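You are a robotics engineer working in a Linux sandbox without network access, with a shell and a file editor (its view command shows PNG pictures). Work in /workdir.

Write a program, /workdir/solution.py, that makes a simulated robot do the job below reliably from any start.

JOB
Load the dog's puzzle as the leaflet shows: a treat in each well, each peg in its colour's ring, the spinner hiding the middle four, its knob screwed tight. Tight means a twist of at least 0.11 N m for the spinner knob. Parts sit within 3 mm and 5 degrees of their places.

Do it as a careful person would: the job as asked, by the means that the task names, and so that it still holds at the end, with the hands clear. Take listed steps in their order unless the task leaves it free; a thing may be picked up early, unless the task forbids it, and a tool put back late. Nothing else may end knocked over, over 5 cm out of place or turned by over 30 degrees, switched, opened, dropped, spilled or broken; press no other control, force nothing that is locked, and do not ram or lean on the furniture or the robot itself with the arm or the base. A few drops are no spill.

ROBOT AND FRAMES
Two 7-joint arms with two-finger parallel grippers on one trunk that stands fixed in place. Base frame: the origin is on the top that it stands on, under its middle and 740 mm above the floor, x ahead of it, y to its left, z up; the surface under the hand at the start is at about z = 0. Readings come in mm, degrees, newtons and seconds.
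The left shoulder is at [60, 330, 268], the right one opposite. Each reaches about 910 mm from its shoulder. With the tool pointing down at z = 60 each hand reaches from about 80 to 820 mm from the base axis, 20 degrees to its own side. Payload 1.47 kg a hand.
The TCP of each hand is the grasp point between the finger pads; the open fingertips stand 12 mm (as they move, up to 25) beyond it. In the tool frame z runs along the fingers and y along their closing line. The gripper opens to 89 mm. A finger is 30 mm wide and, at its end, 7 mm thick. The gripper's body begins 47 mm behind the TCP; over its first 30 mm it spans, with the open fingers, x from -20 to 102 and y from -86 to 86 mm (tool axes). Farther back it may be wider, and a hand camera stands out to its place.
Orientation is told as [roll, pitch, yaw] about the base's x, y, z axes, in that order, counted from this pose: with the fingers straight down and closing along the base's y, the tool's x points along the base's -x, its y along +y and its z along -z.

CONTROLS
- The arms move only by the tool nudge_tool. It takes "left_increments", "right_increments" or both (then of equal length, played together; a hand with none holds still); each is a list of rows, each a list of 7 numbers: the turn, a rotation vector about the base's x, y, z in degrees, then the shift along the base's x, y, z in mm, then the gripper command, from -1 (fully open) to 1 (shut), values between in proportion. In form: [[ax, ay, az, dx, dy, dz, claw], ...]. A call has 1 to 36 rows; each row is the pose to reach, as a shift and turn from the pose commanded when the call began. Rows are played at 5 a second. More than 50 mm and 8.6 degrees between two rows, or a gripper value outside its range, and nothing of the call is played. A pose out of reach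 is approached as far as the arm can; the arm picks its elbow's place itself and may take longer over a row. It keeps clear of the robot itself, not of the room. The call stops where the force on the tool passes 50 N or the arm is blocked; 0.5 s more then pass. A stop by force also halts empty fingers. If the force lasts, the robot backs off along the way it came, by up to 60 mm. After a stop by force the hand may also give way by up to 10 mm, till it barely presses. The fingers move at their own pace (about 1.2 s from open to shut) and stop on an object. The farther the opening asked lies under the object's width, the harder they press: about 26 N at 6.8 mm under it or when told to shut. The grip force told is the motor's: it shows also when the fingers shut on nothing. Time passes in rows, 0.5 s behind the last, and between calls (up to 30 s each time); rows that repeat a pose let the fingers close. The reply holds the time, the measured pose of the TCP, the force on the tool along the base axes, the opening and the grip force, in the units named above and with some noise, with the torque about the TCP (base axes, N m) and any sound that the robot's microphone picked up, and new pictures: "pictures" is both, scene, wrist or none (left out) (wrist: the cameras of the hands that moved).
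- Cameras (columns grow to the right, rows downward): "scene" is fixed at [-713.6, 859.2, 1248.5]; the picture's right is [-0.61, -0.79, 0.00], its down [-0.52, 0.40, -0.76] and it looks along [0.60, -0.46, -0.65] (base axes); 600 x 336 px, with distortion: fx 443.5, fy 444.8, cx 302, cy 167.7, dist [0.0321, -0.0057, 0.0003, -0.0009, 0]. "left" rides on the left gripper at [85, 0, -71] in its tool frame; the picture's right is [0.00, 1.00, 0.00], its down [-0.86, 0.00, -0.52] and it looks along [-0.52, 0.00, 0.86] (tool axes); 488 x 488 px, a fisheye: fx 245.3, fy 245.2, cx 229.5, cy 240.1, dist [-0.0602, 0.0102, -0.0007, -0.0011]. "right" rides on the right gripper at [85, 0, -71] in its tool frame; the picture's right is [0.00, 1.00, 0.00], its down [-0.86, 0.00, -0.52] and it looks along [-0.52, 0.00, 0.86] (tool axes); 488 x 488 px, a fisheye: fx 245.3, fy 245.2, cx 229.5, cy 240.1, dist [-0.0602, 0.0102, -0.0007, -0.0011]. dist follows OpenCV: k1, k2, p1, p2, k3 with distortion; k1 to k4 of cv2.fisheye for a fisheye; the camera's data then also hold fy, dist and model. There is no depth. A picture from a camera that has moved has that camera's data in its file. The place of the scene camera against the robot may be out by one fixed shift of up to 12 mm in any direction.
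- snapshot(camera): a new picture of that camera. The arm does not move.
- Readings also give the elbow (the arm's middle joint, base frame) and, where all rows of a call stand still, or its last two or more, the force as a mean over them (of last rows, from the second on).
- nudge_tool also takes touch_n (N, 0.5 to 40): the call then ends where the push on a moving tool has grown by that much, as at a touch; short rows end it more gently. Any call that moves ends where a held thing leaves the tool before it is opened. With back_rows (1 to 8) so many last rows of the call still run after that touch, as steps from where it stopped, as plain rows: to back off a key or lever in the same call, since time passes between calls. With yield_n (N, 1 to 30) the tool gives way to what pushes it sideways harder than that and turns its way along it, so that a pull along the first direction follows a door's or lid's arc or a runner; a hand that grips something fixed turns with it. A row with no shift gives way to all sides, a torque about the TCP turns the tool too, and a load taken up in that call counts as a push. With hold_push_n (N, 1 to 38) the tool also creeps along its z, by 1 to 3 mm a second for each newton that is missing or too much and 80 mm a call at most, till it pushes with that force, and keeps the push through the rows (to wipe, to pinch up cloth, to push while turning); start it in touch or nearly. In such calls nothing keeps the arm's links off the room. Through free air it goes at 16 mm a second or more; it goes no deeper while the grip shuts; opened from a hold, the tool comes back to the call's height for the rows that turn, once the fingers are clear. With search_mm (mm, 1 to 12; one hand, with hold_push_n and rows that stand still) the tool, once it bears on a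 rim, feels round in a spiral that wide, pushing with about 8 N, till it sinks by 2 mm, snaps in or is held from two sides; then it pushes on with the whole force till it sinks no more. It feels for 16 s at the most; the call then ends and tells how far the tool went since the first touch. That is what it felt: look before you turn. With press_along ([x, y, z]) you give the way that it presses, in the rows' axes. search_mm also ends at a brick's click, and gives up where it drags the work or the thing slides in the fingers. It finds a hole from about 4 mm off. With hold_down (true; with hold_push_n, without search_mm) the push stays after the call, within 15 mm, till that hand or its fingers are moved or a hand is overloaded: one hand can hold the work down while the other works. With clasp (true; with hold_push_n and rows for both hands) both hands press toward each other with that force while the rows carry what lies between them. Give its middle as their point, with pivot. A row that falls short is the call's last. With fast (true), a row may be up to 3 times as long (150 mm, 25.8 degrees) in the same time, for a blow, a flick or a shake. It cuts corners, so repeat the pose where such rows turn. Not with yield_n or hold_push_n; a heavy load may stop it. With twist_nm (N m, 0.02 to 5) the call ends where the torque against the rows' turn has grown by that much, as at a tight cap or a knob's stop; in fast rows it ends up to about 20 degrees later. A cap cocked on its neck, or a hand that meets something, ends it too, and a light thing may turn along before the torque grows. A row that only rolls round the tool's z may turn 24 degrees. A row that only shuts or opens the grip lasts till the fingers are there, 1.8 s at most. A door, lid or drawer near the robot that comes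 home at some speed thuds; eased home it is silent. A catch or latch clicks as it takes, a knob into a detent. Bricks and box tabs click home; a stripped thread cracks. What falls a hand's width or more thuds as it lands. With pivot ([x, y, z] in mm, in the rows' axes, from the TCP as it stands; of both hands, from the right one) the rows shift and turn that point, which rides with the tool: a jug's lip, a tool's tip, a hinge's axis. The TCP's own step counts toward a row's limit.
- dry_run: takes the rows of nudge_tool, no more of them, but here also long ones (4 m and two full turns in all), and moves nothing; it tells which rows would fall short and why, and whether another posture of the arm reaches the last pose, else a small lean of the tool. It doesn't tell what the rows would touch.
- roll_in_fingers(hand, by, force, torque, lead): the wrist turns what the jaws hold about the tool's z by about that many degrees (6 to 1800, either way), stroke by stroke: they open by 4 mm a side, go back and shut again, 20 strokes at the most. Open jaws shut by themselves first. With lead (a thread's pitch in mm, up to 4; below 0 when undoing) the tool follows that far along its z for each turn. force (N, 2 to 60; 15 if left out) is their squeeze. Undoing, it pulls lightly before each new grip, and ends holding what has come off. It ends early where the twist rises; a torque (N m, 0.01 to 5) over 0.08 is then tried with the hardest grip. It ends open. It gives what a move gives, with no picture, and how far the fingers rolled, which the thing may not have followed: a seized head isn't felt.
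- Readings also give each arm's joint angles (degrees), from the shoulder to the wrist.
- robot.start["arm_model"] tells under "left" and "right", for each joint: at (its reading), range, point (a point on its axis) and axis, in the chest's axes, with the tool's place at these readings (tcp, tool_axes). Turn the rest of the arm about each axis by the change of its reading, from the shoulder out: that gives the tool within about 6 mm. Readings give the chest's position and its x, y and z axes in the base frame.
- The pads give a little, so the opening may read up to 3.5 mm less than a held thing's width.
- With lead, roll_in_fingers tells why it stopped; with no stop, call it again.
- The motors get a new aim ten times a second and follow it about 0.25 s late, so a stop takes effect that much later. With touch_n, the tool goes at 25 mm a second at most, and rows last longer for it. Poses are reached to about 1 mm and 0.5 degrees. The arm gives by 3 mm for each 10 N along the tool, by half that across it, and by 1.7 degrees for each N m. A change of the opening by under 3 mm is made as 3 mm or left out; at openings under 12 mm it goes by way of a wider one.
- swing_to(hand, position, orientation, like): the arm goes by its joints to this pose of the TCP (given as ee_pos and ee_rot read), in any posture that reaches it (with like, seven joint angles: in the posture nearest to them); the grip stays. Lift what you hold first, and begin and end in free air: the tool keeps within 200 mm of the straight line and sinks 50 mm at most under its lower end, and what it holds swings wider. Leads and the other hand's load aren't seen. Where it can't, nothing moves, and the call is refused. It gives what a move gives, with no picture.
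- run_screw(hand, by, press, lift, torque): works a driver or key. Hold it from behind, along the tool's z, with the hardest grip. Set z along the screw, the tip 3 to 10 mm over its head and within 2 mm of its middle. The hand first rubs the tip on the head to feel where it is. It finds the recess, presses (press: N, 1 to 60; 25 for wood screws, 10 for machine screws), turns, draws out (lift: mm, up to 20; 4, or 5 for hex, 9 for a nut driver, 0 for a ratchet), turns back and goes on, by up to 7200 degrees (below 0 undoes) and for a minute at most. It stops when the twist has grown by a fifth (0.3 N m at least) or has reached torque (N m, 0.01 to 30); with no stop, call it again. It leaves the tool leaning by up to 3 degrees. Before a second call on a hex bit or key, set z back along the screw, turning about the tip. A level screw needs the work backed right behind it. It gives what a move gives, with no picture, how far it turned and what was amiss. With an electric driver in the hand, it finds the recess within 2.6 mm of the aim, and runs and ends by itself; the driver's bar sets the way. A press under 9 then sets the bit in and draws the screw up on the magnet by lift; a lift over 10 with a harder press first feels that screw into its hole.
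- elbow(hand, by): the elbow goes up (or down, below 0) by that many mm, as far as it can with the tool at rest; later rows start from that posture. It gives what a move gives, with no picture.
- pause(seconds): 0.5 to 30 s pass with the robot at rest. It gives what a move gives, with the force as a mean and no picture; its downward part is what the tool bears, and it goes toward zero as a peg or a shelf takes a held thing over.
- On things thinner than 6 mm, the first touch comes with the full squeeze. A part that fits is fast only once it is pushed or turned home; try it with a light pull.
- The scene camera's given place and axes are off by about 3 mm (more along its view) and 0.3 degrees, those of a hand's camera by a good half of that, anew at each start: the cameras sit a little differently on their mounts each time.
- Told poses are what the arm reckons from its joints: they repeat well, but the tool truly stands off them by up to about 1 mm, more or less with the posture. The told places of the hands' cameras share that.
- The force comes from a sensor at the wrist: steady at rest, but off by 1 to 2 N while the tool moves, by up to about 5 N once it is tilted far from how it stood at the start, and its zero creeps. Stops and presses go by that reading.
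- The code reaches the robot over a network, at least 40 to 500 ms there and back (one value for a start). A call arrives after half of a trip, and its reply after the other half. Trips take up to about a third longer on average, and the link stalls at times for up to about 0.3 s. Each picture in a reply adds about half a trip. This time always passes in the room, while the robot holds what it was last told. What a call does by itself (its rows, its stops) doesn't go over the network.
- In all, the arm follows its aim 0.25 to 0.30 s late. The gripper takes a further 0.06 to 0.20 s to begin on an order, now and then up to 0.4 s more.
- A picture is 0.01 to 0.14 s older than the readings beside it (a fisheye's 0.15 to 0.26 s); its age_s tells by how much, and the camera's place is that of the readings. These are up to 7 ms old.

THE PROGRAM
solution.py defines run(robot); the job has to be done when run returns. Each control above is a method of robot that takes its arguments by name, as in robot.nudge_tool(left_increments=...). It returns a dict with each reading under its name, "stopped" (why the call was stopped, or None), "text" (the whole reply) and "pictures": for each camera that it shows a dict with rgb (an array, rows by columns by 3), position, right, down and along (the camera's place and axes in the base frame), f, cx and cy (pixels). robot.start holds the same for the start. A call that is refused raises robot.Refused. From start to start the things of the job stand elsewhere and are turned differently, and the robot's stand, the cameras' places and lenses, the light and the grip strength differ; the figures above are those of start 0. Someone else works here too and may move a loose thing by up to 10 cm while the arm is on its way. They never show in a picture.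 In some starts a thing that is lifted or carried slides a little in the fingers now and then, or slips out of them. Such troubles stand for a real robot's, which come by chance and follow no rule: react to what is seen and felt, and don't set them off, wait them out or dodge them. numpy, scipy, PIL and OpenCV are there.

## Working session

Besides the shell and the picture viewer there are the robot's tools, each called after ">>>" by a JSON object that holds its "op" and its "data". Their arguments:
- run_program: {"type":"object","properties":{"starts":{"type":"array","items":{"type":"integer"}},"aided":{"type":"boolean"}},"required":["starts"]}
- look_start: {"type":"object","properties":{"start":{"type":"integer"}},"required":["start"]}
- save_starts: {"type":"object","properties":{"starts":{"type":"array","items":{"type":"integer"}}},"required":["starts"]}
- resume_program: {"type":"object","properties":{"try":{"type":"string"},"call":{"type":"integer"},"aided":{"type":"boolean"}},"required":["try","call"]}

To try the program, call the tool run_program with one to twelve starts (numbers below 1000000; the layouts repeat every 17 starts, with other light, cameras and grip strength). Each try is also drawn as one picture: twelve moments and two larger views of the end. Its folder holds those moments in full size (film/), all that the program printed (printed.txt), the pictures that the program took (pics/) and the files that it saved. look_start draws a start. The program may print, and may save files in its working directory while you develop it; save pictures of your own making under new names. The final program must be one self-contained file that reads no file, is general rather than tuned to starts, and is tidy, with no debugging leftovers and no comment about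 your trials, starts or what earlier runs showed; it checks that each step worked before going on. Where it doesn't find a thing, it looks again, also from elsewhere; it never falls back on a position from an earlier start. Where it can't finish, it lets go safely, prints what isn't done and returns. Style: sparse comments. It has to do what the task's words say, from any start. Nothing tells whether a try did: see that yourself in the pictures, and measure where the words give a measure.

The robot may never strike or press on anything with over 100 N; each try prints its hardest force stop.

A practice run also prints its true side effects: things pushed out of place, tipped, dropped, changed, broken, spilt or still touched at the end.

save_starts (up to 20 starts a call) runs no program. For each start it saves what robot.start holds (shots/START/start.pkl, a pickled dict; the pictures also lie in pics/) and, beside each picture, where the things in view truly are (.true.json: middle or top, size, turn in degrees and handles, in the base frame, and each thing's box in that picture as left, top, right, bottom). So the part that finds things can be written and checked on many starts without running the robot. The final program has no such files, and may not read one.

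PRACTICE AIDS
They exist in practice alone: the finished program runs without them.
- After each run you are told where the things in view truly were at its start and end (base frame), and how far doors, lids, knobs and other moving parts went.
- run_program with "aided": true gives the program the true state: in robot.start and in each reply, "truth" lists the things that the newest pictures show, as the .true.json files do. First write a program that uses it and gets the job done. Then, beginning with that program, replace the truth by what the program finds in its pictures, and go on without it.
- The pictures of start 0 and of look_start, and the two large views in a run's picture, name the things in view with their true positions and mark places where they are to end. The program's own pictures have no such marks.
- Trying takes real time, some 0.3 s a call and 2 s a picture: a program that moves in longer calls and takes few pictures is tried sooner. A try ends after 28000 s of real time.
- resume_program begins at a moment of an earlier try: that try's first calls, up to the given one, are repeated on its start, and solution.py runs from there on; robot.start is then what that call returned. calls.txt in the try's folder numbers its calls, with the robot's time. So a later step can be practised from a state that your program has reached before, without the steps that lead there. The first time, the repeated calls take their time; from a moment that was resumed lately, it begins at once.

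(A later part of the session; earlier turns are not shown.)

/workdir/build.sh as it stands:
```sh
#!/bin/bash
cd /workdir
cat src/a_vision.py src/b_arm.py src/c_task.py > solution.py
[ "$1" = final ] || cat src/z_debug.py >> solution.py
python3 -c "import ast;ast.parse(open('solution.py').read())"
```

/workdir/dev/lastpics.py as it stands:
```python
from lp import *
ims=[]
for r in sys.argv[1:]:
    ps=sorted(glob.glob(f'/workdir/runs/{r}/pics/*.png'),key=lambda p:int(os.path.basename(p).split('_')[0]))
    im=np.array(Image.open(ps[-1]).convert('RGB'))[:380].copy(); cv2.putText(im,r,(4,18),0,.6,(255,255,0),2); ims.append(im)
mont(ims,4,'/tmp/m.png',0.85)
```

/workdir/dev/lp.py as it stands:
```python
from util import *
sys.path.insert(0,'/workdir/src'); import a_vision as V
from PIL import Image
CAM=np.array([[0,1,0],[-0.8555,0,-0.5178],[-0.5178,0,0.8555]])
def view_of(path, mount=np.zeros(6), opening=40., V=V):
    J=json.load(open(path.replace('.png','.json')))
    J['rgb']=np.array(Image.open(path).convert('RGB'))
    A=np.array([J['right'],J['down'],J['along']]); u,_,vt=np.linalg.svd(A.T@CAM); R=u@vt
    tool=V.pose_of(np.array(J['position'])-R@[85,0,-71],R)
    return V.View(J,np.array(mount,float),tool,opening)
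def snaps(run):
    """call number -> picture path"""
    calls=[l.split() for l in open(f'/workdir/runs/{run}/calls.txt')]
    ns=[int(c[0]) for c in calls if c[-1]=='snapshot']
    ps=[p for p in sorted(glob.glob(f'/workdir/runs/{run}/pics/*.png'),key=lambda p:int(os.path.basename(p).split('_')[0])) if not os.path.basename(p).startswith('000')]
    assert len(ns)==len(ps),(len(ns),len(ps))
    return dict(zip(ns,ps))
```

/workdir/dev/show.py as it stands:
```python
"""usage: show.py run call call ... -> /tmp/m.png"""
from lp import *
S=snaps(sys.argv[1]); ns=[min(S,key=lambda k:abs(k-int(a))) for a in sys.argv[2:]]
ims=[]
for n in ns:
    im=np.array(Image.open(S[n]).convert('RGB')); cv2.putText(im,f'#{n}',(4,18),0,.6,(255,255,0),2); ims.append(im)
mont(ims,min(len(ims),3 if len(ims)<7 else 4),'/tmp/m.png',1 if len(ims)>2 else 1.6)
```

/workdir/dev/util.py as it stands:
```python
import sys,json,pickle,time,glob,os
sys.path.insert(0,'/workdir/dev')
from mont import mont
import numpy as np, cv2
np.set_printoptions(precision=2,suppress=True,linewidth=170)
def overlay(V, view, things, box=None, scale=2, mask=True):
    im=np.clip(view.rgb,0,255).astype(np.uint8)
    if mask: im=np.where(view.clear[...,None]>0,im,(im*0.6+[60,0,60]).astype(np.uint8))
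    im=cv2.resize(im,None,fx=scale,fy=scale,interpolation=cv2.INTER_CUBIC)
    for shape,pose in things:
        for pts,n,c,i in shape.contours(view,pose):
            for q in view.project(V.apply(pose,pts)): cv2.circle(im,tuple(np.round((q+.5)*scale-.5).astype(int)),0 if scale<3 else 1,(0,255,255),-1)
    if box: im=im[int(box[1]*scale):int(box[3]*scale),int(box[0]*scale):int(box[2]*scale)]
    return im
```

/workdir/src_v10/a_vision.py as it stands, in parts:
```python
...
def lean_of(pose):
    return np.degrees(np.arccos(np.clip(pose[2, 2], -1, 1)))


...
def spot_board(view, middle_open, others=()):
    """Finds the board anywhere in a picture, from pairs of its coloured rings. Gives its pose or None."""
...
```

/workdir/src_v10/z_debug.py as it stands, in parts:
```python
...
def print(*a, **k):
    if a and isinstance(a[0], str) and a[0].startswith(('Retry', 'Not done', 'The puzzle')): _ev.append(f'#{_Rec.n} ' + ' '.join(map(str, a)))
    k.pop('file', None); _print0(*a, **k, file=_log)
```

>>> {"op": "run_program", "data": {"starts": [67,68,69,70,71,72,73,74,75,76,77,78]}}

```text
start 67: the program ran to its end; ended at 783 s after 351 calls; force stops 0; side effects: none; picture: runs/036_start67/film.png
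truly, at the start (base frame, mm): dog puzzle board middle [280.0, 40.0, 39.0], turned 82.0 degrees; dog treat middle [257.0, 456.0, 12.0], turned -113.0 degrees; dog treat middle [232.0, 407.0, 12.0], turned -113.0 degrees; dog treat middle [213.0, 352.0, 12.0], turned -113.0 degrees; dog treat middle [186.0, 299.0, 12.0], turned -113.0 degrees; dog treat middle [310.0, 431.0, 12.0], turned -113.0 degrees; dog treat middle [285.0, 382.0, 12.0], turned -113.0 degrees; dog treat middle [266.0, 330.0, 12.0], turned -113.0 degrees; dog treat middle [241.0, 278.0, 12.0], turned -113.0 degrees; puzzle peg middle [419.0, -420.0, 26.0], turned -78.0 degrees; puzzle peg middle [491.0, -23.0, 26.0], turned -146.0 degrees; puzzle peg middle [461.0, -130.0, 26.0], turned 121.0 degrees; puzzle peg middle [344.0, -392.0, 26.0], turned 40.0 degrees; clover spinner middle [502.0, 360.0, 14.0], turned 120.0 degrees; spinner knob middle [361.0, -287.0, 10.0], turned 151.0 degrees; treat tin middle [249.0, 366.0, 5.0], turned -113.0 degrees
truly, at the end (base frame, mm): dog puzzle board middle [280.0, 40.0, 39.0], turned 82.0 degrees; dog treat middle [212.0, -63.0, 16.0], turned -112.0 degrees; dog treat middle [348.0, 145.0, 16.0], turned 125.0 degrees; dog treat middle [244.0, 160.0, 16.0], turned -123.0 degrees; puzzle peg middle [212.0, -64.0, 52.0], turned 86.0 degrees; puzzle peg middle [245.0, 159.0, 52.0], turned 38.0 degrees; puzzle peg middle [316.0, -79.0, 52.0], turned 69.0 degrees; puzzle peg middle [348.0, 145.0, 52.0], turned 111.0 degrees; clover spinner middle [280.0, 40.0, 50.0], turned 82.0 degrees; spinner knob middle [280.0, 40.0, 75.0], turned -135.0 degrees; treat tin middle [249.0, 366.0, 5.0], turned -113.0 degrees; can of pet food middle [705.0, -505.0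, 55.0], turned -115.0 degrees
The puzzle is loaded.

start 68: the program ran to its end; ended at 844 s after 385 calls; force stops 0; side effects: none; picture: runs/036_start68/film.png
truly, at the start (base frame, mm): dog puzzle board middle [252.0, 41.0, 39.0], turned -49.0 degrees; dog treat middle [284.0, 495.0, 12.0], turned -109.0 degrees; dog treat middle [262.0, 444.0, 12.0], turned -109.0 degrees; dog treat middle [247.0, 389.0, 12.0], turned -109.0 degrees; dog treat middle [224.0, 334.0, 12.0], turned -109.0 degrees; dog treat middle [338.0, 474.0, 12.0], turned -109.0 degrees; dog treat middle [317.0, 424.0, 12.0], turned -109.0 degrees; dog treat middle [301.0, 371.0, 12.0], turned -109.0 degrees; dog treat middle [280.0, 316.0, 12.0], turned -109.0 degrees; puzzle peg middle [464.0, -251.0, 26.0], turned 29.0 degrees; puzzle peg middle [452.0, -402.0, 26.0], turned 115.0 degrees; puzzle peg middle [484.0, -85.0, 26.0], turned -34.0 degrees; puzzle peg middle [278.0, -251.0, 26.0], turned 19.0 degrees; clover spinner middle [599.0, 268.0, 14.0], turned -105.0 degrees; spinner knob middle [113.0, -229.0, 10.0], turned 98.0 degrees; leaflet middle [651.0, -55.0, 133.0], turned -84.0 degrees
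truly, at the end (base frame, mm): dog puzzle board middle [252.0, 41.0, 39.0], turned -49.0 degrees; dog treat middle [140.0, 93.0, 16.0], turned -133.0 degrees; dog treat middle [217.0, 160.0, 16.0], turned -177.0 degrees; puzzle peg middle [218.0, 161.0, 52.0], turned 90.0 degrees; puzzle peg middle [366.0, -10.0, 52.0], turned 131.0 degrees; puzzle peg middle [139.0, 92.0, 52.0], turned -145.0 degrees; puzzle peg middle [287.0, -78.0, 52.0], turned -32.0 degrees; clover spinner middle [252.0, 41.0, 50.0], turned -139.0 degrees; spinner knob middle [252.0, 41.0, 75.0], turned -135.0 degrees; treat tin middle [281.0, 406.0, 5.0], turned -109.0 degrees; can of pet food middle [705.0, -505.0, 55.0], turned -115.0 degrees
The puzzle is loaded.

start 69: the program ran to its end; ended at 849 s after 363 calls; force stops 0; side effects: none; picture: runs/036_start69/film.png
truly, at the start (base frame, mm): dog puzzle board middle [268.0, -50.0, 39.0], turned -104.0 degrees; dog treat middle [178.0, 405.0, 12.0], turned -88.0 degrees; dog treat middle [176.0, 350.0, 12.0], turned -88.0 degrees; dog treat middle [182.0, 292.0, 12.0], turned -88.0 degrees; dog treat middle [180.0, 232.0, 12.0], turned -88.0 degrees; dog treat middle [236.0, 405.0, 12.0], turned -88.0 degrees; dog treat middle [234.0, 350.0, 12.0], turned -88.0 degrees; dog treat middle [239.0, 295.0, 12.0], turned -88.0 degrees; dog treat middle [239.0, 237.0, 12.0], turned -88.0 degrees; puzzle peg middle [213.0, -304.0, 26.0], turned -113.0 degrees; puzzle peg middle [481.0, 39.0, 26.0], turned -64.0 degrees; puzzle peg middle [482.0, -107.0, 26.0], turned -99.0 degrees; puzzle peg middle [471.0, -217.0, 26.0], turned -150.0 degrees; clover spinner middle [407.0, 369.0, 14.0], turned -166.0 degrees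; spinner knob middle [339.0, -306.0, 10.0], turned 97.0 degrees; leaflet middle [634.0, -15.0, 133.0], turned -90.0 degrees
truly, at the end (base frame, mm): dog puzzle board middle [268.0, -50.0, 39.0], turned -104.0 degrees; dog treat middle [245.0, 72.0, 16.0], turned -129.0 degrees; dog treat middle [346.0, 46.0, 16.0], turned 172.0 degrees; puzzle peg middle [347.0, 46.0, 52.0], turned 55.0 degrees; puzzle peg middle [290.0, -172.0, 52.0], turned 112.0 degrees; puzzle peg middle [246.0, 73.0, 52.0], turned 150.0 degrees; puzzle peg middle [190.0, -146.0, 52.0], turned 110.0 degrees; clover spinner middle [268.0, -50.0, 50.0], turned 165.0 degrees; spinner knob middle [268.0, -50.0, 75.0], turned 173.0 degrees; treat tin middle [208.0, 320.0, 5.0], turned -88.0 degrees; can of pet food middle [655.0, -555.0, 55.0], turned -115.0 degrees; dog lead middle [645.0, 476.0, 11.0], turned -75.0 degrees; can of pet food middle [685.0, -445.0, 55.0], turned -80.0 degrees
The puzzle is loaded.

start 70: the program ran to its end; ended at 653 s after 342 calls; force stops 0; side effects: none; picture: runs/036_start70/film.png
truly, at the start (base frame, mm): dog puzzle board middle [234.0, -97.0, 39.0], turned 15.0 degrees; dog treat middle [202.0, 306.0, 12.0], turned -82.0 degrees; dog treat middle [205.0, 251.0, 12.0], turned -82.0 degrees; dog treat middle [217.0, 194.0, 12.0], turned -82.0 degrees; dog treat middle [221.0, 135.0, 12.0], turned -82.0 degrees; dog treat middle [259.0, 312.0, 12.0], turned -82.0 degrees; dog treat middle [263.0, 257.0, 12.0], turned -82.0 degrees; dog treat middle [273.0, 203.0, 12.0], turned -82.0 degrees; dog treat middle [279.0, 145.0, 12.0], turned -82.0 degrees; puzzle peg middle [533.0, -416.0, 26.0], turned 173.0 degrees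; puzzle peg middle [267.0, -352.0, 26.0], turned -4.0 degrees; puzzle peg middle [450.0, -322.0, 26.0], turned 91.0 degrees; puzzle peg middle [487.0, -193.0, 26.0], turned -50.0 degrees; clover spinner middle [464.0, 210.0, 14.0], turned -131.0 degrees; spinner knob middle [198.0, -305.0, 10.0], turned 91.0 degrees; treat tin middle [240.0, 225.0, 5.0], turned -82.0 degrees
truly, at the end (base frame, mm): dog puzzle board middle [234.0, -97.0, 39.0], turned 15.0 degrees; dog treat middle [330.0, -19.0, 16.0], turned 161.0 degrees; dog treat middle [138.0, -176.0, 16.0], turned -8.0 degrees; puzzle peg middle [112.0, -75.0, 52.0], turned 62.0 degrees; puzzle peg middle [331.0, -18.0, 52.0], turned 172.0 degrees; puzzle peg middle [138.0, -175.0, 52.0], turned 138.0 degrees; puzzle peg middle [357.0, -120.0, 52.0], turned -86.0 degrees; clover spinner middle [235.0, -98.0, 50.0], turned -165.0 degrees; spinner knob middle [234.0, -97.0, 75.0], turned 171.0 degrees; treat tin middle [240.0, 225.0, 5.0], turned -82.0 degrees; dog lead middle [695.0, 376.0, 11.0], turned -75.0 degrees; fruit hopper middle [260.0, 825.0, 23.0], turned -90.0 degrees
The puzzle is loaded.

start 71: the program ran to its end; ended at 787 s after 358 calls; force stops 0; side effects: none; picture: runs/036_start71/film.png
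truly, at the start (base frame, mm): dog puzzle board middle [270.0, -77.0, 39.0], turned 16.0 degrees; dog treat middle [294.0, 360.0, 12.0], turned -92.0 degrees; dog treat middle [288.0, 305.0, 12.0], turned -92.0 degrees; dog treat middle [289.0, 247.0, 12.0], turned -92.0 degrees; dog treat middle [283.0, 188.0, 12.0], turned -92.0 degrees; dog treat middle [352.0, 356.0, 12.0], turned -92.0 degrees; dog treat middle [346.0, 301.0, 12.0], turned -92.0 degrees; dog treat middle [347.0, 245.0, 12.0], turned -92.0 degrees; dog treat middle [342.0, 187.0, 12.0], turned -92.0 degrees; puzzle peg middle [450.0, -262.0, 26.0], turned 14.0 degrees; puzzle peg middle [526.0, -256.0, 26.0], turned 127.0 degrees; puzzle peg middle [363.0, -270.0, 26.0], turned 96.0 degrees; puzzle peg middle [225.0, -348.0, 26.0], turned 124.0 degrees; clover spinner middle [487.0, 225.0, 14.0], turned -169.0 degrees; spinner knob middle [465.0, -328.0, 10.0], turned -70.0 degrees; leaflet middle [684.0, -65.0, 133.0], turned -90.0 degrees
truly, at the end (base frame, mm): dog puzzle board middle [270.0, -77.0, 39.0], turned 16.0 degrees; dog treat middle [148.0, -58.0, 16.0], turned 123.0 degrees; dog treat middle [365.0, 4.0, 16.0], turned 103.0 degrees; dog treat middle [393.0, -96.0, 16.0], turned -49.0 degrees; dog treat middle [175.0, -158.0, 16.0], turned 64.0 degrees; puzzle peg middle [364.0, 4.0, 52.0], turned -84.0 degrees; puzzle peg middle [392.0, -95.0, 52.0], turned -87.0 degrees; clover spinner middle [271.0, -77.0, 50.0], turned 106.0 degrees; spinner knob middle [270.0, -77.0, 75.0], turned 33.0 degrees; treat tin middle [317.0, 273.0, 5.0], turned -92.0 degrees; dog lead middle [695.0, 426.0, 11.0], turned -75.0 degrees
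The puzzle is loaded.

start 72: the program ran to its end; ended at 737 s after 369 calls; force stops 0; side effects: none; picture: runs/036_start72/film.png
truly, at the start (base frame, mm): dog puzzle board middle [337.0, -26.0, 39.0], turned 171.0 degrees; dog treat middle [256.0, 381.0, 12.0], turned -84.0 degrees; dog treat middle [258.0, 326.0, 12.0], turned -84.0 degrees; dog treat middle [267.0, 268.0, 12.0], turned -84.0 degrees; dog treat middle [270.0, 209.0, 12.0], turned -84.0 degrees; dog treat middle [314.0, 385.0, 12.0], turned -84.0 degrees; dog treat middle [316.0, 330.0, 12.0], turned -84.0 degrees; dog treat middle [325.0, 275.0, 12.0], turned -84.0 degrees; dog treat middle [328.0, 217.0, 12.0], turned -84.0 degrees; puzzle peg middle [544.0, -378.0, 26.0], turned -70.0 degrees; puzzle peg middle [323.0, -206.0, 26.0], turned 96.0 degrees; puzzle peg middle [211.0, -295.0, 26.0], turned 80.0 degrees; puzzle peg middle [451.0, -285.0, 26.0], turned -73.0 degrees; clover spinner middle [495.0, 288.0, 14.0], turned -132.0 degrees; spinner knob middle [321.0, -405.0, 10.0], turned 19.0 degrees; treat tin middle [292.0, 298.0, 5.0], turned -84.0 degrees
truly, at the end (base frame, mm): dog puzzle board middle [337.0, -26.0, 39.0], turned 171.0 degrees; dog treat middle [457.0, 7.0, 16.0], turned 120.0 degrees; dog treat middle [235.0, 43.0, 16.0], turned -114.0 degrees; dog treat middle [217.0, -58.0, 16.0], turned -37.0 degrees; puzzle peg middle [441.0, -96.0, 52.0], turned 128.0 degrees; puzzle peg middle [456.0, 8.0, 52.0], turned -122.0 degrees; puzzle peg middle [234.0, 44.0, 52.0], turned 112.0 degrees; clover spinner middle [337.0, -26.0, 50.0], turned 170.0 degrees; spinner knob middle [337.0, -26.0, 75.0], turned 79.0 degrees; treat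 tin middle [292.0, 298.0, 5.0], turned -84.0 degrees; dog lead middle [695.0, 426.0, 11.0], turned -75.0 degrees
Retrying: it does not go in
The puzzle is loaded.

start 73: the program ran to its end; ended at 668 s after 358 calls; force stops 0; side effects: none; picture: runs/036_start73/film.png
truly, at the start (base frame, mm): dog puzzle board middle [331.0, 81.0, 39.0], turned -5.0 degrees; dog treat middle [216.0, 467.0, 12.0], turned -77.0 degrees; dog treat middle [224.0, 412.0, 12.0], turned -77.0 degrees; dog treat middle [241.0, 357.0, 12.0], turned -77.0 degrees; dog treat middle [251.0, 298.0, 12.0], turned -77.0 degrees; dog treat middle [273.0, 478.0, 12.0], turned -77.0 degrees; dog treat middle [282.0, 424.0, 12.0], turned -77.0 degrees; dog treat middle [297.0, 370.0, 12.0], turned -77.0 degrees; dog treat middle [308.0, 313.0, 12.0], turned -77.0 degrees; puzzle peg middle [400.0, -355.0, 26.0], turned 53.0 degrees; puzzle peg middle [425.0, -122.0, 26.0], turned 133.0 degrees; puzzle peg middle [338.0, -100.0, 26.0], turned -146.0 degrees; puzzle peg middle [313.0, -298.0, 26.0], turned -120.0 degrees; clover spinner middle [472.0, 392.0, 14.0], turned 132.0 degrees; spinner knob middle [527.0, -154.0, 10.0], turned 127.0 degrees; leaflet middle [686.0, 1.0, 133.0], turned -90.0 degrees
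truly, at the end (base frame, mm): dog puzzle board middle [327.0, 83.0, 39.0], turned -5.0 degrees; dog treat middle [444.0, 125.0, 16.0], turned 104.0 degrees; dog treat middle [219.0, 145.0, 16.0], turned -126.0 degrees; dog treat middle [211.0, 41.0, 16.0], turned -72.0 degrees; puzzle peg middle [211.0, 41.0, 52.0], turned 93.0 degrees; clover spinner middle [327.0, 84.0, 50.0], turned 85.0 degrees; spinner knob middle [327.0, 83.0, 75.0], turned -55.0 degrees; treat tin middle [261.0, 390.0, 5.0], turned -77.0 degrees; can of pet food middle [705.0, -505.0, 55.0], turned -115.0 degrees
The puzzle is loaded.

start 74: the program ran to its end; ended at 678 s after 374 calls; force stops 0; side effects: none; picture: runs/036_start74/film.png
truly, at the start (base frame, mm): dog puzzle board middle [269.0, 19.0, 39.0], turned 80.0 degrees; dog treat middle [251.0, 483.0, 12.0], turned -105.0 degrees; dog treat middle [233.0, 430.0, 12.0], turned -105.0 degrees; dog treat middle [223.0, 373.0, 12.0], turned -105.0 degrees; dog treat middle [204.0, 317.0, 12.0], turned -105.0 degrees; dog treat middle [307.0, 466.0, 12.0], turned -105.0 degrees; dog treat middle [290.0, 414.0, 12.0], turned -105.0 degrees; dog treat middle [278.0, 360.0, 12.0], turned -105.0 degrees; dog treat middle [261.0, 304.0, 12.0], turned -105.0 degrees; puzzle peg middle [319.0, -372.0, 26.0], turned 144.0 degrees; puzzle peg middle [529.0, -209.0, 26.0], turned 116.0 degrees; puzzle peg middle [365.0, -229.0, 26.0], turned 111.0 degrees; puzzle peg middle [465.0, -79.0, 26.0], turned 95.0 degrees; clover spinner middle [468.0, 369.0, 14.0], turned 69.0 degrees; spinner knob middle [389.0, -316.0, 10.0], turned -171.0 degrees; treat tin middle [256.0, 393.0, 5.0], turned -105.0 degrees
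truly, at the end (base frame, mm): dog puzzle board middle [269.0, 19.0, 39.0], turned 80.0 degrees; dog treat middle [239.0, 140.0, 16.0], turned -130.0 degrees; dog treat middle [300.0, -101.0, 16.0], turned 1.0 degrees; puzzle peg middle [198.0, -83.0, 52.0], turned 75.0 degrees; puzzle peg middle [239.0, 140.0, 52.0], turned -160.0 degrees; puzzle peg middle [300.0, -102.0, 52.0], turned 67.0 degrees; puzzle peg middle [341.0, 120.0, 52.0], turned 22.0 degrees; clover spinner middle [269.0, 18.0, 50.0], turned -10.0 degrees; spinner knob middle [269.0, 19.0, 75.0], turned -94.0 degrees; treat tin middle [256.0, 393.0, 5.0], turned -105.0 degrees; can of pet food middle [705.0, -505.0, 55.0], turned -115.0 degrees
Retrying: it is not in the fingers
The puzzle is loaded.

start 75: the program ran to its end; ended at 648 s after 345 calls; force stops 0; side effects: none; picture: runs/036_start75/film.png
truly, at the start (base frame, mm): dog puzzle board middle [364.0, -245.0, 39.0], turned -20.0 degrees; dog treat middle [248.0, 157.0, 12.0], turned -119.0 degrees; dog treat middle [218.0, 111.0, 12.0], turned -119.0 degrees; dog treat middle [193.0, 59.0, 12.0], turned -119.0 degrees; dog treat middle [160.0, 9.0, 12.0], turned -119.0 degrees; dog treat middle [298.0, 127.0, 12.0], turned -119.0 degrees; dog treat middle [268.0, 81.0, 12.0], turned -119.0 degrees; dog treat middle [243.0, 31.0, 12.0], turned -119.0 degrees; dog treat middle [212.0, -18.0, 12.0], turned -119.0 degrees; puzzle peg middle [480.0, -439.0, 26.0], turned -158.0 degrees; puzzle peg middle [131.0, -565.0, 26.0], turned -4.0 degrees; puzzle peg middle [329.0, -462.0, 26.0], turned -98.0 degrees; puzzle peg middle [241.0, -522.0, 26.0], turned -138.0 degrees; clover spinner middle [515.0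, 71.0, 14.0], turned -133.0 degrees; spinner knob middle [231.0, -591.0, 10.0], turned -150.0 degrees; treat tin middle [230.0, 69.0, 5.0], turned -119.0 degrees
truly, at the end (base frame, mm): dog puzzle board middle [364.0, -245.0, 39.0], turned -20.0 degrees; dog treat middle [276.0, -159.0, 16.0], turned 125.0 degrees; dog treat middle [241.0, -256.0, 16.0], turned 63.0 degrees; dog treat middle [488.0, -234.0, 16.0], turned -164.0 degrees; dog treat middle [406.0, -225.0, 16.0], turned -177.0 degrees; dog treat middle [451.0, -332.0, 16.0], turned 53.0 degrees; dog treat middle [344.0, -203.0, 16.0], turned 104.0 degrees; dog treat middle [385.0, -286.0, 16.0], turned -122.0 degrees; dog treat middle [322.0, -265.0, 16.0], turned 106.0 degrees; puzzle peg middle [276.0, -158.0, 52.0], turned -55.0 degrees; puzzle peg middle [488.0, -235.0, 52.0], turned -37.0 degrees; puzzle peg middle [241.0, -256.0, 52.0], turned 70.0 degrees; puzzle peg middle [453.0, -332.0, 52.0], turned -151.0 degrees; clover spinner middle [364.0, -245.0, 50.0], turned -110.0 degrees; spinner knob middle [364.0, -245.0, 75.0], turned 12.0 degrees; fruit hopper middle [260.0, 675.0, 23.0], turned -90.0 degrees
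The puzzle is loaded.

start 76: the program ran to its end; ended at 708 s after 363 calls; force stops 0; side effects: none; picture: runs/036_start76/film.png
truly, at the start (base frame, mm): dog puzzle board middle [352.0, 10.0, 39.0], turned -170.0 degrees; dog treat middle [301.0, 479.0, 12.0], turned -123.0 degrees; dog treat middle [267.0, 434.0, 12.0], turned -123.0 degrees; dog treat middle [239.0, 384.0, 12.0], turned -123.0 degrees; dog treat middle [204.0, 336.0, 12.0], turned -123.0 degrees; dog treat middle [348.0, 446.0, 12.0], turned -123.0 degrees; dog treat middle [316.0, 401.0, 12.0], turned -123.0 degrees; dog treat middle [288.0, 353.0, 12.0], turned -123.0 degrees; dog treat middle [254.0, 306.0, 12.0], turned -123.0 degrees; puzzle peg middle [361.0, -342.0, 26.0], turned -42.0 degrees; puzzle peg middle [239.0, -167.0, 26.0], turned -55.0 degrees; puzzle peg middle [308.0, -250.0, 26.0], turned 14.0 degrees; puzzle peg middle [381.0, -211.0, 26.0], turned -72.0 degrees; clover spinner middle [494.0, 305.0, 14.0], turned 6.0 degrees; spinner knob middle [168.0, -225.0, 10.0], turned 66.0 degrees; leaflet middle [651.0, 6.0, 133.0], turned -85.0 degrees
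truly, at the end (base frame, mm): dog puzzle board middle [352.0, 10.0, 39.0], turned -170.0 degrees; dog treat middle [455.0, 81.0, 16.0], turned 72.0 degrees; dog treat middle [233.0, 41.0, 16.0], turned -143.0 degrees; dog treat middle [251.0, -61.0, 16.0], turned -81.0 degrees; puzzle peg middle [472.0, -23.0, 52.0], turned 138.0 degrees; puzzle peg middle [249.0, -61.0, 52.0], turned 78.0 degrees; puzzle peg middle [455.0, 81.0, 52.0], turned -18.0 degrees; puzzle peg middle [232.0, 41.0, 52.0], turned 113.0 degrees; clover spinner middle [353.0, 10.0, 50.0], turned -80.0 degrees; spinner knob middle [352.0, 10.0, 75.0], turned 145.0 degrees; treat tin middle [277.0, 392.0, 5.0], turned -123.0 degrees; can of pet food middle [705.0, -505.0, 55.0], turned -115.0 degrees
Retrying: not where it was
The puzzle is loaded.

start 77: the program ran to its end; ended at 862 s after 371 calls; force stops 0; side effects: none; picture: runs/036_start77/film.png
truly, at the start (base frame, mm): dog puzzle board middle [333.0, -16.0, 39.0], turned -95.0 degrees; dog treat middle [317.0, 446.0, 12.0], turned -115.0 degrees; dog treat middle [290.0, 397.0, 12.0], turned -115.0 degrees; dog treat middle [270.0, 343.0, 12.0], turned -115.0 degrees; dog treat middle [241.0, 291.0, 12.0], turned -115.0 degrees; dog treat middle [369.0, 420.0, 12.0], turned -115.0 degrees; dog treat middle [343.0, 371.0, 12.0], turned -115.0 degrees; dog treat middle [322.0, 320.0, 12.0], turned -115.0 degrees; dog treat middle [295.0, 268.0, 12.0], turned -115.0 degrees; puzzle peg middle [422.0, -257.0, 26.0], turned -172.0 degrees; puzzle peg middle [252.0, -238.0, 26.0], turned 44.0 degrees; puzzle peg middle [320.0, -406.0, 26.0], turned -54.0 degrees; puzzle peg middle [504.0, -160.0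, 26.0], turned -132.0 degrees; clover spinner middle [536.0, 376.0, 14.0], turned 177.0 degrees; spinner knob middle [528.0, -296.0, 10.0], turned 5.0 degrees; treat tin middle [306.0, 357.0, 5.0], turned -115.0 degrees
truly, at the end (base frame, mm): dog puzzle board middle [333.0, -16.0, 39.0], turned -95.0 degrees; dog treat middle [272.0, -123.0, 16.0], turned 71.0 degrees; dog treat middle [395.0, 92.0, 16.0], turned 107.0 degrees; dog treat middle [292.0, 102.0, 16.0], turned -141.0 degrees; puzzle peg middle [375.0, -133.0, 52.0], turned 136.0 degrees; puzzle peg middle [292.0, 101.0, 52.0], turned -116.0 degrees; puzzle peg middle [272.0, -123.0, 52.0], turned 18.0 degrees; clover spinner middle [333.0, -16.0, 50.0], turned 175.0 degrees; spinner knob middle [333.0, -16.0, 75.0], turned 31.0 degrees; treat tin middle [306.0, 357.0, 5.0], turned -115.0 degrees; dog lead middle [695.0, 476.0, 11.0], turned -75.0 degrees; can of pet food middle [705.0, -555.0, 55.0], turned -115.0 degrees
Retrying: it is not in the fingers
Retrying: not where it was
The puzzle is loaded.

start 78: the program ran to its end; ended at 644 s after 335 calls; force stops 0; side effects: none; picture: runs/036_start78/film.png
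truly, at the start (base frame, mm): dog puzzle board middle [340.0, 35.0, 39.0], turned -90.0 degrees; dog treat middle [289.0, 419.0, 12.0], turned -88.0 degrees; dog treat middle [286.0, 364.0, 12.0], turned -88.0 degrees; dog treat middle [292.0, 307.0, 12.0], turned -88.0 degrees; dog treat middle [290.0, 247.0, 12.0], turned -88.0 degrees; dog treat middle [346.0, 419.0, 12.0], turned -88.0 degrees; dog treat middle [345.0, 364.0, 12.0], turned -88.0 degrees; dog treat middle [349.0, 309.0, 12.0], turned -88.0 degrees; dog treat middle [349.0, 251.0, 12.0], turned -88.0 degrees; puzzle peg middle [133.0, -84.0, 26.0], turned 169.0 degrees; puzzle peg middle [152.0, 0.0, 26.0], turned -46.0 degrees; puzzle peg middle [328.0, -184.0, 26.0], turned -9.0 degrees; puzzle peg middle [507.0, 54.0, 26.0], turned -38.0 degrees; clover spinner middle [510.0, 316.0, 14.0], turned -85.0 degrees; spinner knob middle [511.0, -98.0, 10.0], turned 38.0 degrees; leaflet middle [674.0, -79.0, 133.0], turned -89.0 degrees
truly, at the end (base frame, mm): dog puzzle board middle [340.0, 35.0, 39.0], turned -90.0 degrees; puzzle peg middle [392.0, 147.0, 52.0], turned 0.0 degrees; puzzle peg middle [392.0, -78.0, 52.0], turned 138.0 degrees; puzzle peg middle [288.0, 148.0, 52.0], turned -125.0 degrees; puzzle peg middle [288.0, -78.0, 52.0], turned 82.0 degrees; clover spinner middle [341.0, 35.0, 50.0], turned -90.0 degrees; spinner knob middle [340.0, 35.0, 75.0], turned -155.0 degrees; treat tin middle [318.0, 335.0, 5.0], turned -88.0 degrees; can of pet food middle [705.0, -505.0, 55.0], turned -115.0 degrees
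The puzzle is loaded.
```

```bash
cd /workdir/dev; python3 lastpics.py $(cd ../runs; ls -d 036_*); cd ..; cp solution.py final_v10.py; ./build.sh
```

```text
(no output)
```

View /tmp/m.png

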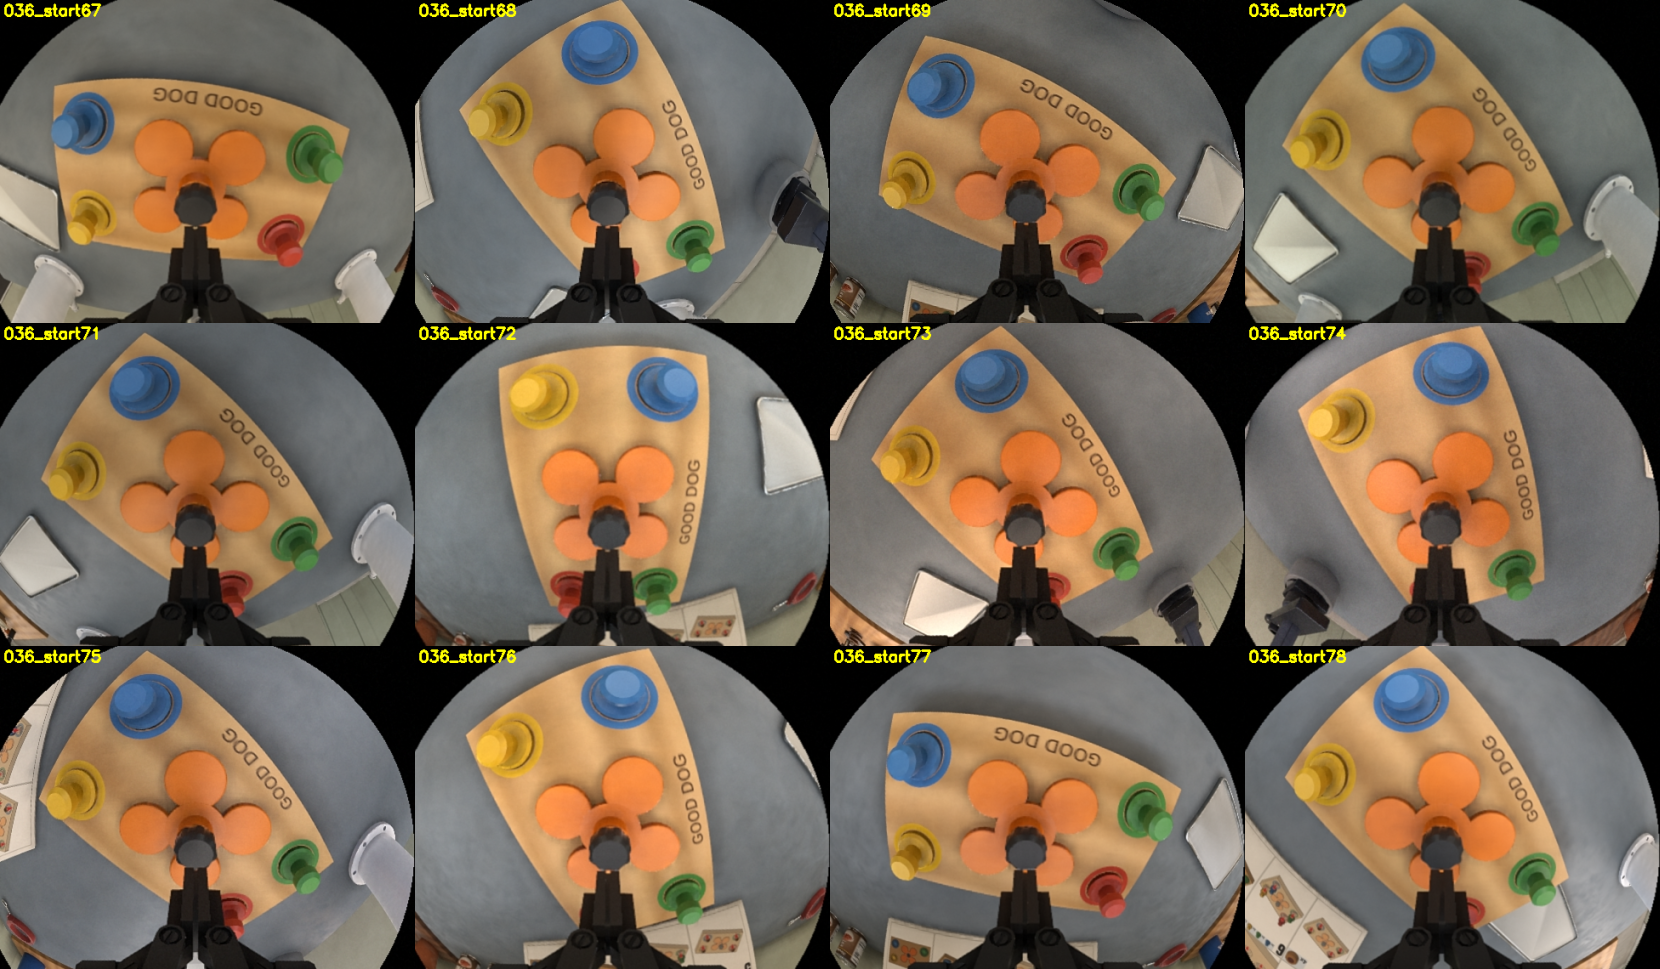

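>>> {"op": "run_program", "data": {"starts": [72,73,77]}}

```text
start 72: the program ran to its end; ended at 718 s after 345 calls; force stops 0; side effects: none; picture: runs/037_start72/film.png
truly, at the start (base frame, mm): dog puzzle board middle [337.0, -26.0, 39.0], turned 171.0 degrees; dog treat middle [256.0, 381.0, 12.0], turned -84.0 degrees; dog treat middle [258.0, 326.0, 12.0], turned -84.0 degrees; dog treat middle [267.0, 268.0, 12.0], turned -84.0 degrees; dog treat middle [270.0, 209.0, 12.0], turned -84.0 degrees; dog treat middle [314.0, 385.0, 12.0], turned -84.0 degrees; dog treat middle [316.0, 330.0, 12.0], turned -84.0 degrees; dog treat middle [325.0, 275.0, 12.0], turned -84.0 degrees; dog treat middle [328.0, 217.0, 12.0], turned -84.0 degrees; puzzle peg middle [544.0, -378.0, 26.0], turned -70.0 degrees; puzzle peg middle [323.0, -206.0, 26.0], turned 96.0 degrees; puzzle peg middle [211.0, -295.0, 26.0], turned 80.0 degrees; puzzle peg middle [451.0, -285.0, 26.0], turned -73.0 degrees; clover spinner middle [495.0, 288.0, 14.0], turned -132.0 degrees; spinner knob middle [321.0, -405.0, 10.0], turned 19.0 degrees; treat tin middle [292.0, 298.0, 5.0], turned -84.0 degrees
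truly, at the end (base frame, mm): dog puzzle board middle [337.0, -26.0, 39.0], turned 171.0 degrees; dog treat middle [458.0, 6.0, 16.0], turned 120.0 degrees; dog treat middle [234.0, 44.0, 16.0], turned -110.0 degrees; dog treat middle [218.0, -58.0, 16.0], turned -37.0 degrees; dog treat middle [439.0, -96.0, 16.0], turned -104.0 degrees; puzzle peg middle [440.0, -95.0, 52.0], turned 98.0 degrees; puzzle peg middle [217.0, -58.0, 52.0], turned -29.0 degrees; puzzle peg middle [456.0, 8.0, 52.0], turned -121.0 degrees; puzzle peg middle [234.0, 44.0, 52.0], turned 113.0 degrees; clover spinner middle [337.0, -26.0, 50.0], turned 171.0 degrees; spinner knob middle [337.0, -26.0, 75.0], turned 76.0 degrees; treat tin middle [292.0, 298.0, 5.0], turned -84.0 degrees; dog lead middle [695.0, 426.0, 11.0], turned -75.0 degrees
#345 The puzzle is loaded.

start 73: the program ran to its end; ended at 658 s after 350 calls; force stops 0; side effects: none; picture: runs/037_start73/film.png
truly, at the start (base frame, mm): dog puzzle board middle [331.0, 81.0, 39.0], turned -5.0 degrees; dog treat middle [216.0, 467.0, 12.0], turned -77.0 degrees; dog treat middle [224.0, 412.0, 12.0], turned -77.0 degrees; dog treat middle [241.0, 357.0, 12.0], turned -77.0 degrees; dog treat middle [251.0, 298.0, 12.0], turned -77.0 degrees; dog treat middle [273.0, 478.0, 12.0], turned -77.0 degrees; dog treat middle [282.0, 424.0, 12.0], turned -77.0 degrees; dog treat middle [297.0, 370.0, 12.0], turned -77.0 degrees; dog treat middle [308.0, 313.0, 12.0], turned -77.0 degrees; puzzle peg middle [400.0, -355.0, 26.0], turned 53.0 degrees; puzzle peg middle [425.0, -122.0, 26.0], turned 133.0 degrees; puzzle peg middle [338.0, -100.0, 26.0], turned -146.0 degrees; puzzle peg middle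 [313.0, -298.0, 26.0], turned -120.0 degrees; clover spinner middle [472.0, 392.0, 14.0], turned 132.0 degrees; spinner knob middle [527.0, -154.0, 10.0], turned 127.0 degrees; leaflet middle [686.0, 1.0, 133.0], turned -90.0 degrees
truly, at the end (base frame, mm): dog puzzle board middle [331.0, 81.0, 39.0], turned -5.0 degrees; dog treat middle [448.0, 124.0, 16.0], turned 104.0 degrees; dog treat middle [222.0, 142.0, 16.0], turned -125.0 degrees; dog treat middle [214.0, 39.0, 16.0], turned -71.0 degrees; clover spinner middle [331.0, 81.0, 50.0], turned 85.0 degrees; spinner knob middle [331.0, 81.0, 75.0], turned 166.0 degrees; treat tin middle [262.0, 389.0, 5.0], turned -77.0 degrees; can of pet food middle [705.0, -505.0, 55.0], turned -115.0 degrees
#28 it is not in the fingers
#350 The puzzle is loaded.

start 77: the program ran to its end; ended at 794 s after 335 calls; force stops 0; side effects: none; picture: runs/037_start77/film.png
truly, at the start (base frame, mm): dog puzzle board middle [333.0, -16.0, 39.0], turned -95.0 degrees; dog treat middle [317.0, 446.0, 12.0], turned -115.0 degrees; dog treat middle [290.0, 397.0, 12.0], turned -115.0 degrees; dog treat middle [270.0, 343.0, 12.0], turned -115.0 degrees; dog treat middle [241.0, 291.0, 12.0], turned -115.0 degrees; dog treat middle [369.0, 420.0, 12.0], turned -115.0 degrees; dog treat middle [343.0, 371.0, 12.0], turned -115.0 degrees; dog treat middle [322.0, 320.0, 12.0], turned -115.0 degrees; dog treat middle [295.0, 268.0, 12.0], turned -115.0 degrees; puzzle peg middle [422.0, -257.0, 26.0], turned -172.0 degrees; puzzle peg middle [252.0, -238.0, 26.0], turned 44.0 degrees; puzzle peg middle [320.0, -406.0, 26.0], turned -54.0 degrees; puzzle peg middle [504.0, -160.0, 26.0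], turned -132.0 degrees; clover spinner middle [536.0, 376.0, 14.0], turned 177.0 degrees; spinner knob middle [528.0, -296.0, 10.0], turned 5.0 degrees; treat tin middle [306.0, 357.0, 5.0], turned -115.0 degrees
truly, at the end (base frame, mm): dog puzzle board middle [333.0, -15.0, 39.0], turned -95.0 degrees; dog treat middle [272.0, -123.0, 16.0], turned 71.0 degrees; dog treat middle [395.0, 93.0, 16.0], turned 107.0 degrees; dog treat middle [293.0, 103.0, 16.0], turned -141.0 degrees; puzzle peg middle [375.0, -133.0, 52.0], turned 137.0 degrees; puzzle peg middle [293.0, 102.0, 52.0], turned -126.0 degrees; puzzle peg middle [272.0, -122.0, 52.0], turned 132.0 degrees; clover spinner middle [333.0, -16.0, 50.0], turned 85.0 degrees; spinner knob middle [333.0, -15.0, 75.0], turned 22.0 degrees; treat tin middle [306.0, 357.0, 5.0], turned -115.0 degrees; dog lead middle [695.0, 476.0, 11.0], turned -75.0 degrees; can of pet food middle [705.0, -555.0, 55.0], turned -115.0 degrees
#335 The puzzle is loaded.
```

```bash
cd /workdir/dev; cat > trace.py <<'E'
from lp import *
run=sys.argv[1]; S=snaps(run); board=None
T={int(l.split()[0]):l.split()[1] for l in open(f'/workdir/runs/{run}/calls.txt')}
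for n,p in S.items():
    if not int(sys.argv[2])<=n<=int(sys.argv[3]): continue
    v=view_of(p); b=V.spot_board(v,False)
    t=v.tool
    print(n,T[n],os.path.basename(p).split('_')[1][0],t[:3,3].round(),f'tilt{V.lean_of(t)-180:.0f}','' if b is None else b[:2,3].round())
E
python3 trace.py 036_start73 60 240 | paste - - | cut -c1-200; grep -n "roll_in" ../runs/036_start73/calls.txt ../runs/036_start72/calls.txt
```

```text
62 91.2 l [282. 423.  36.] tilt-0 	70 96.4 l [367. 110. 144.] tilt-0 [331.  80.]
72 98.2 l [368. 110.  74.] tilt-0 [330.  80.]	77 105.3 l [367. 111. 145.] tilt-0 [330.  80.]
80 109.0 l [297. 370. 145.] tilt-0 	83 112.4 l [297. 369.  57.] tilt-0 
86 115.9 l [298. 369.  36.] tilt-0 	90 123.6 l [302. 115. 145.] tilt-0 [332.  81.]
92 125.4 l [301. 115.  74.] tilt-0 [332.  81.]	97 132.7 l [301. 115. 145.] tilt-0 [331.  81.]
106 149.9 l [301. 114. 144.] tilt-0 [333.  78.]	109 154.8 l [473. 391. 144.] tilt-0 
112 158.2 l [473. 390.  64.] tilt-0 	115 162.2 l [473. 390.  34.] tilt-0 
119 167.4 l [332.  78. 144.] tilt-0 [333.  79.]	121 169.0 l [331.  79. 117.] tilt-0 [333.  79.]
125 175.2 l [331.  79. 115.] tilt-0 [333.  79.]	130 201.4 l [329.  86. 140.] tilt-0 [328.  82.]
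133 205.2 l [ 527. -157.  145.] tilt-0 [328.  80.]	136 208.9 l [ 526. -157.   52.] tilt-0 
139 212.7 l [ 526. -157.   28.] tilt-0 	145 221.4 l [327.  82. 144.] tilt-0 [326.  81.]
147 222.8 l [328.  82. 110.] tilt-0 [326.  81.]	164 398.0 l [327.  82. 145.] tilt-1 [327.  81.]
165 398.4 l [327.  82. 145.] tilt-0 [329.  80.]	169 406.0 l [219. 466. 144.] tilt-7 
172 409.1 l [219. 467.  58.] tilt-7 	175 412.7 l [219. 467.  36.] tilt-7 
181 419.2 l [435.  23. 145.] tilt-7 [326.  81.]	183 420.9 l [435.  24.  75.] tilt-7 [326.  81.]
188 427.9 l [435.  24. 146.] tilt-7 [326.  82.]	191 432.4 l [255. 297. 145.] tilt-9 [328.  83.]
194 435.7 l [255. 297.  58.] tilt-9 [329.  84.]	197 439.3 l [255. 297.  35.] tilt-9 
201 443.9 l [214.  40. 145.] tilt-9 [327.  83.]	203 445.6 l [215.  40.  74.] tilt-9 [327.  83.]
208 452.4 l [215.  40. 145.] tilt-9 [327.  83.]	211 456.5 l [228. 414. 145.] tilt-11 [326.  83.]
214 459.8 l [227. 414.  58.] tilt-11 	217 463.6 l [225. 412.  32.] tilt-11 
221 472.2 l [438. 119. 144.] tilt-12 [329.  81.]	223 473.9 l [444. 123.  70.] tilt-12 [328.  81.]
228 480.1 l [443. 123. 145.] tilt-11 [328.  81.]	231 486.4 l [246. 355. 145.] tilt-11 [327.  83.]
234 489.6 l [246. 356.  59.] tilt-11 	237 493.1 l [246. 355.  35.] tilt-11 
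../runs/036_start73/calls.txt:150:150 296.7 s roll_in_fingers
../runs/036_start73/calls.txt:153:153 363.8 s roll_in_fingers
../runs/036_start73/calls.txt:156:156 390.1 s roll_in_fingers
../runs/036_start72/calls.txt:141:141 303.7 s roll_in_fingers
../runs/036_start72/calls.txt:144:144 368.4 s roll_in_fingers
../runs/036_start72/calls.txt:147:147 395.3 s roll_in_fingers
```

```bash
cd /workdir/dev; python3 - <<'E'
from lp import *
S=snaps('036_start72')
out=[]
for n,p in S.items():
    if n>110:
        t=view_of(p).tool; out.append(f"{n}{os.path.basename(p).split('_')[1][0]}{t[:3,3].round().astype(int).tolist()}")
print(' '.join(out).replace(', ',','))
E
```

```text
113l[337,-27,145] 116r[361,-21,189] 118r[353,-45,145] 120r[323,-46,144] 122r[312,-18,145] 125r[322,-401,144] 128r[321,-405,52] 131r[321,-405,28] 136r[337,-22,144] 138r[336,-24,111] 152r[336,-24,144] 153r[336,-24,144] 158l[269,210,145] 161l[270,208,57] 164l[269,208,36] 168l[440,-95,144] 170l[439,-97,74] 175l[440,-96,145] 178l[269,266,145] 181l[269,266,58] 184l[268,266,36] 188l[218,-60,145] 190l[219,-60,74] 195l[219,-60,145] 199l[260,381,145] 202l[260,380,58] 205l[260,380,35] 209l[453,5,144] 211l[454,5,73] 216l[454,5,145] 219l[262,324,145] 222l[262,324,58] 225l[261,323,35] 229l[237,40,145] 231l[236,40,73] 236l[236,40,145] 241r[451,-284,144] 244r[451,-285,88] 247r[451,-285,51] 252r[233,45,144] 254r[233,45,94] 258r[232,46,144] 265r[213,-295,145] 268r[214,-293,90] 271r[214,-293,51] 276r[453,11,144] 278r[454,10,92] 282r[453,10,144] 289r[322,-205,144] 292r[323,-205,88] 295r[323,-205,51] 299r[216,-58,144] 301r[216,-57,93] 305r[215,-58,144] 312r[544,-376,144] 315r[544,-376,87] 318r[545,-377,52] 323r[439,-93,144] 325r[440,-94,92] 327r[440,-93,86] 330r[441,-94,90] 332r[441,-95,87] 335r[439,-93,91] 337r[440,-94,87] 340r[441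,-95,90] 342r[441,-96,88] 344r[440,-94,86] 347r[442,-95,90] 349r[441,-96,88] 353r[442,-94,145] 355r[442,-94,88] 357r[439,-93,93] 361r[439,-93,144] 368r[335,-24,144]
```

```bash
cd /workdir/dev; python3 show.py 036_start72 318 323 325 327 330 344 355 357; cp /tmp/m.png /tmp/m1.png; python3 show.py 036_start73 112 115 119 121 125 130
```

```text
(no output)
```

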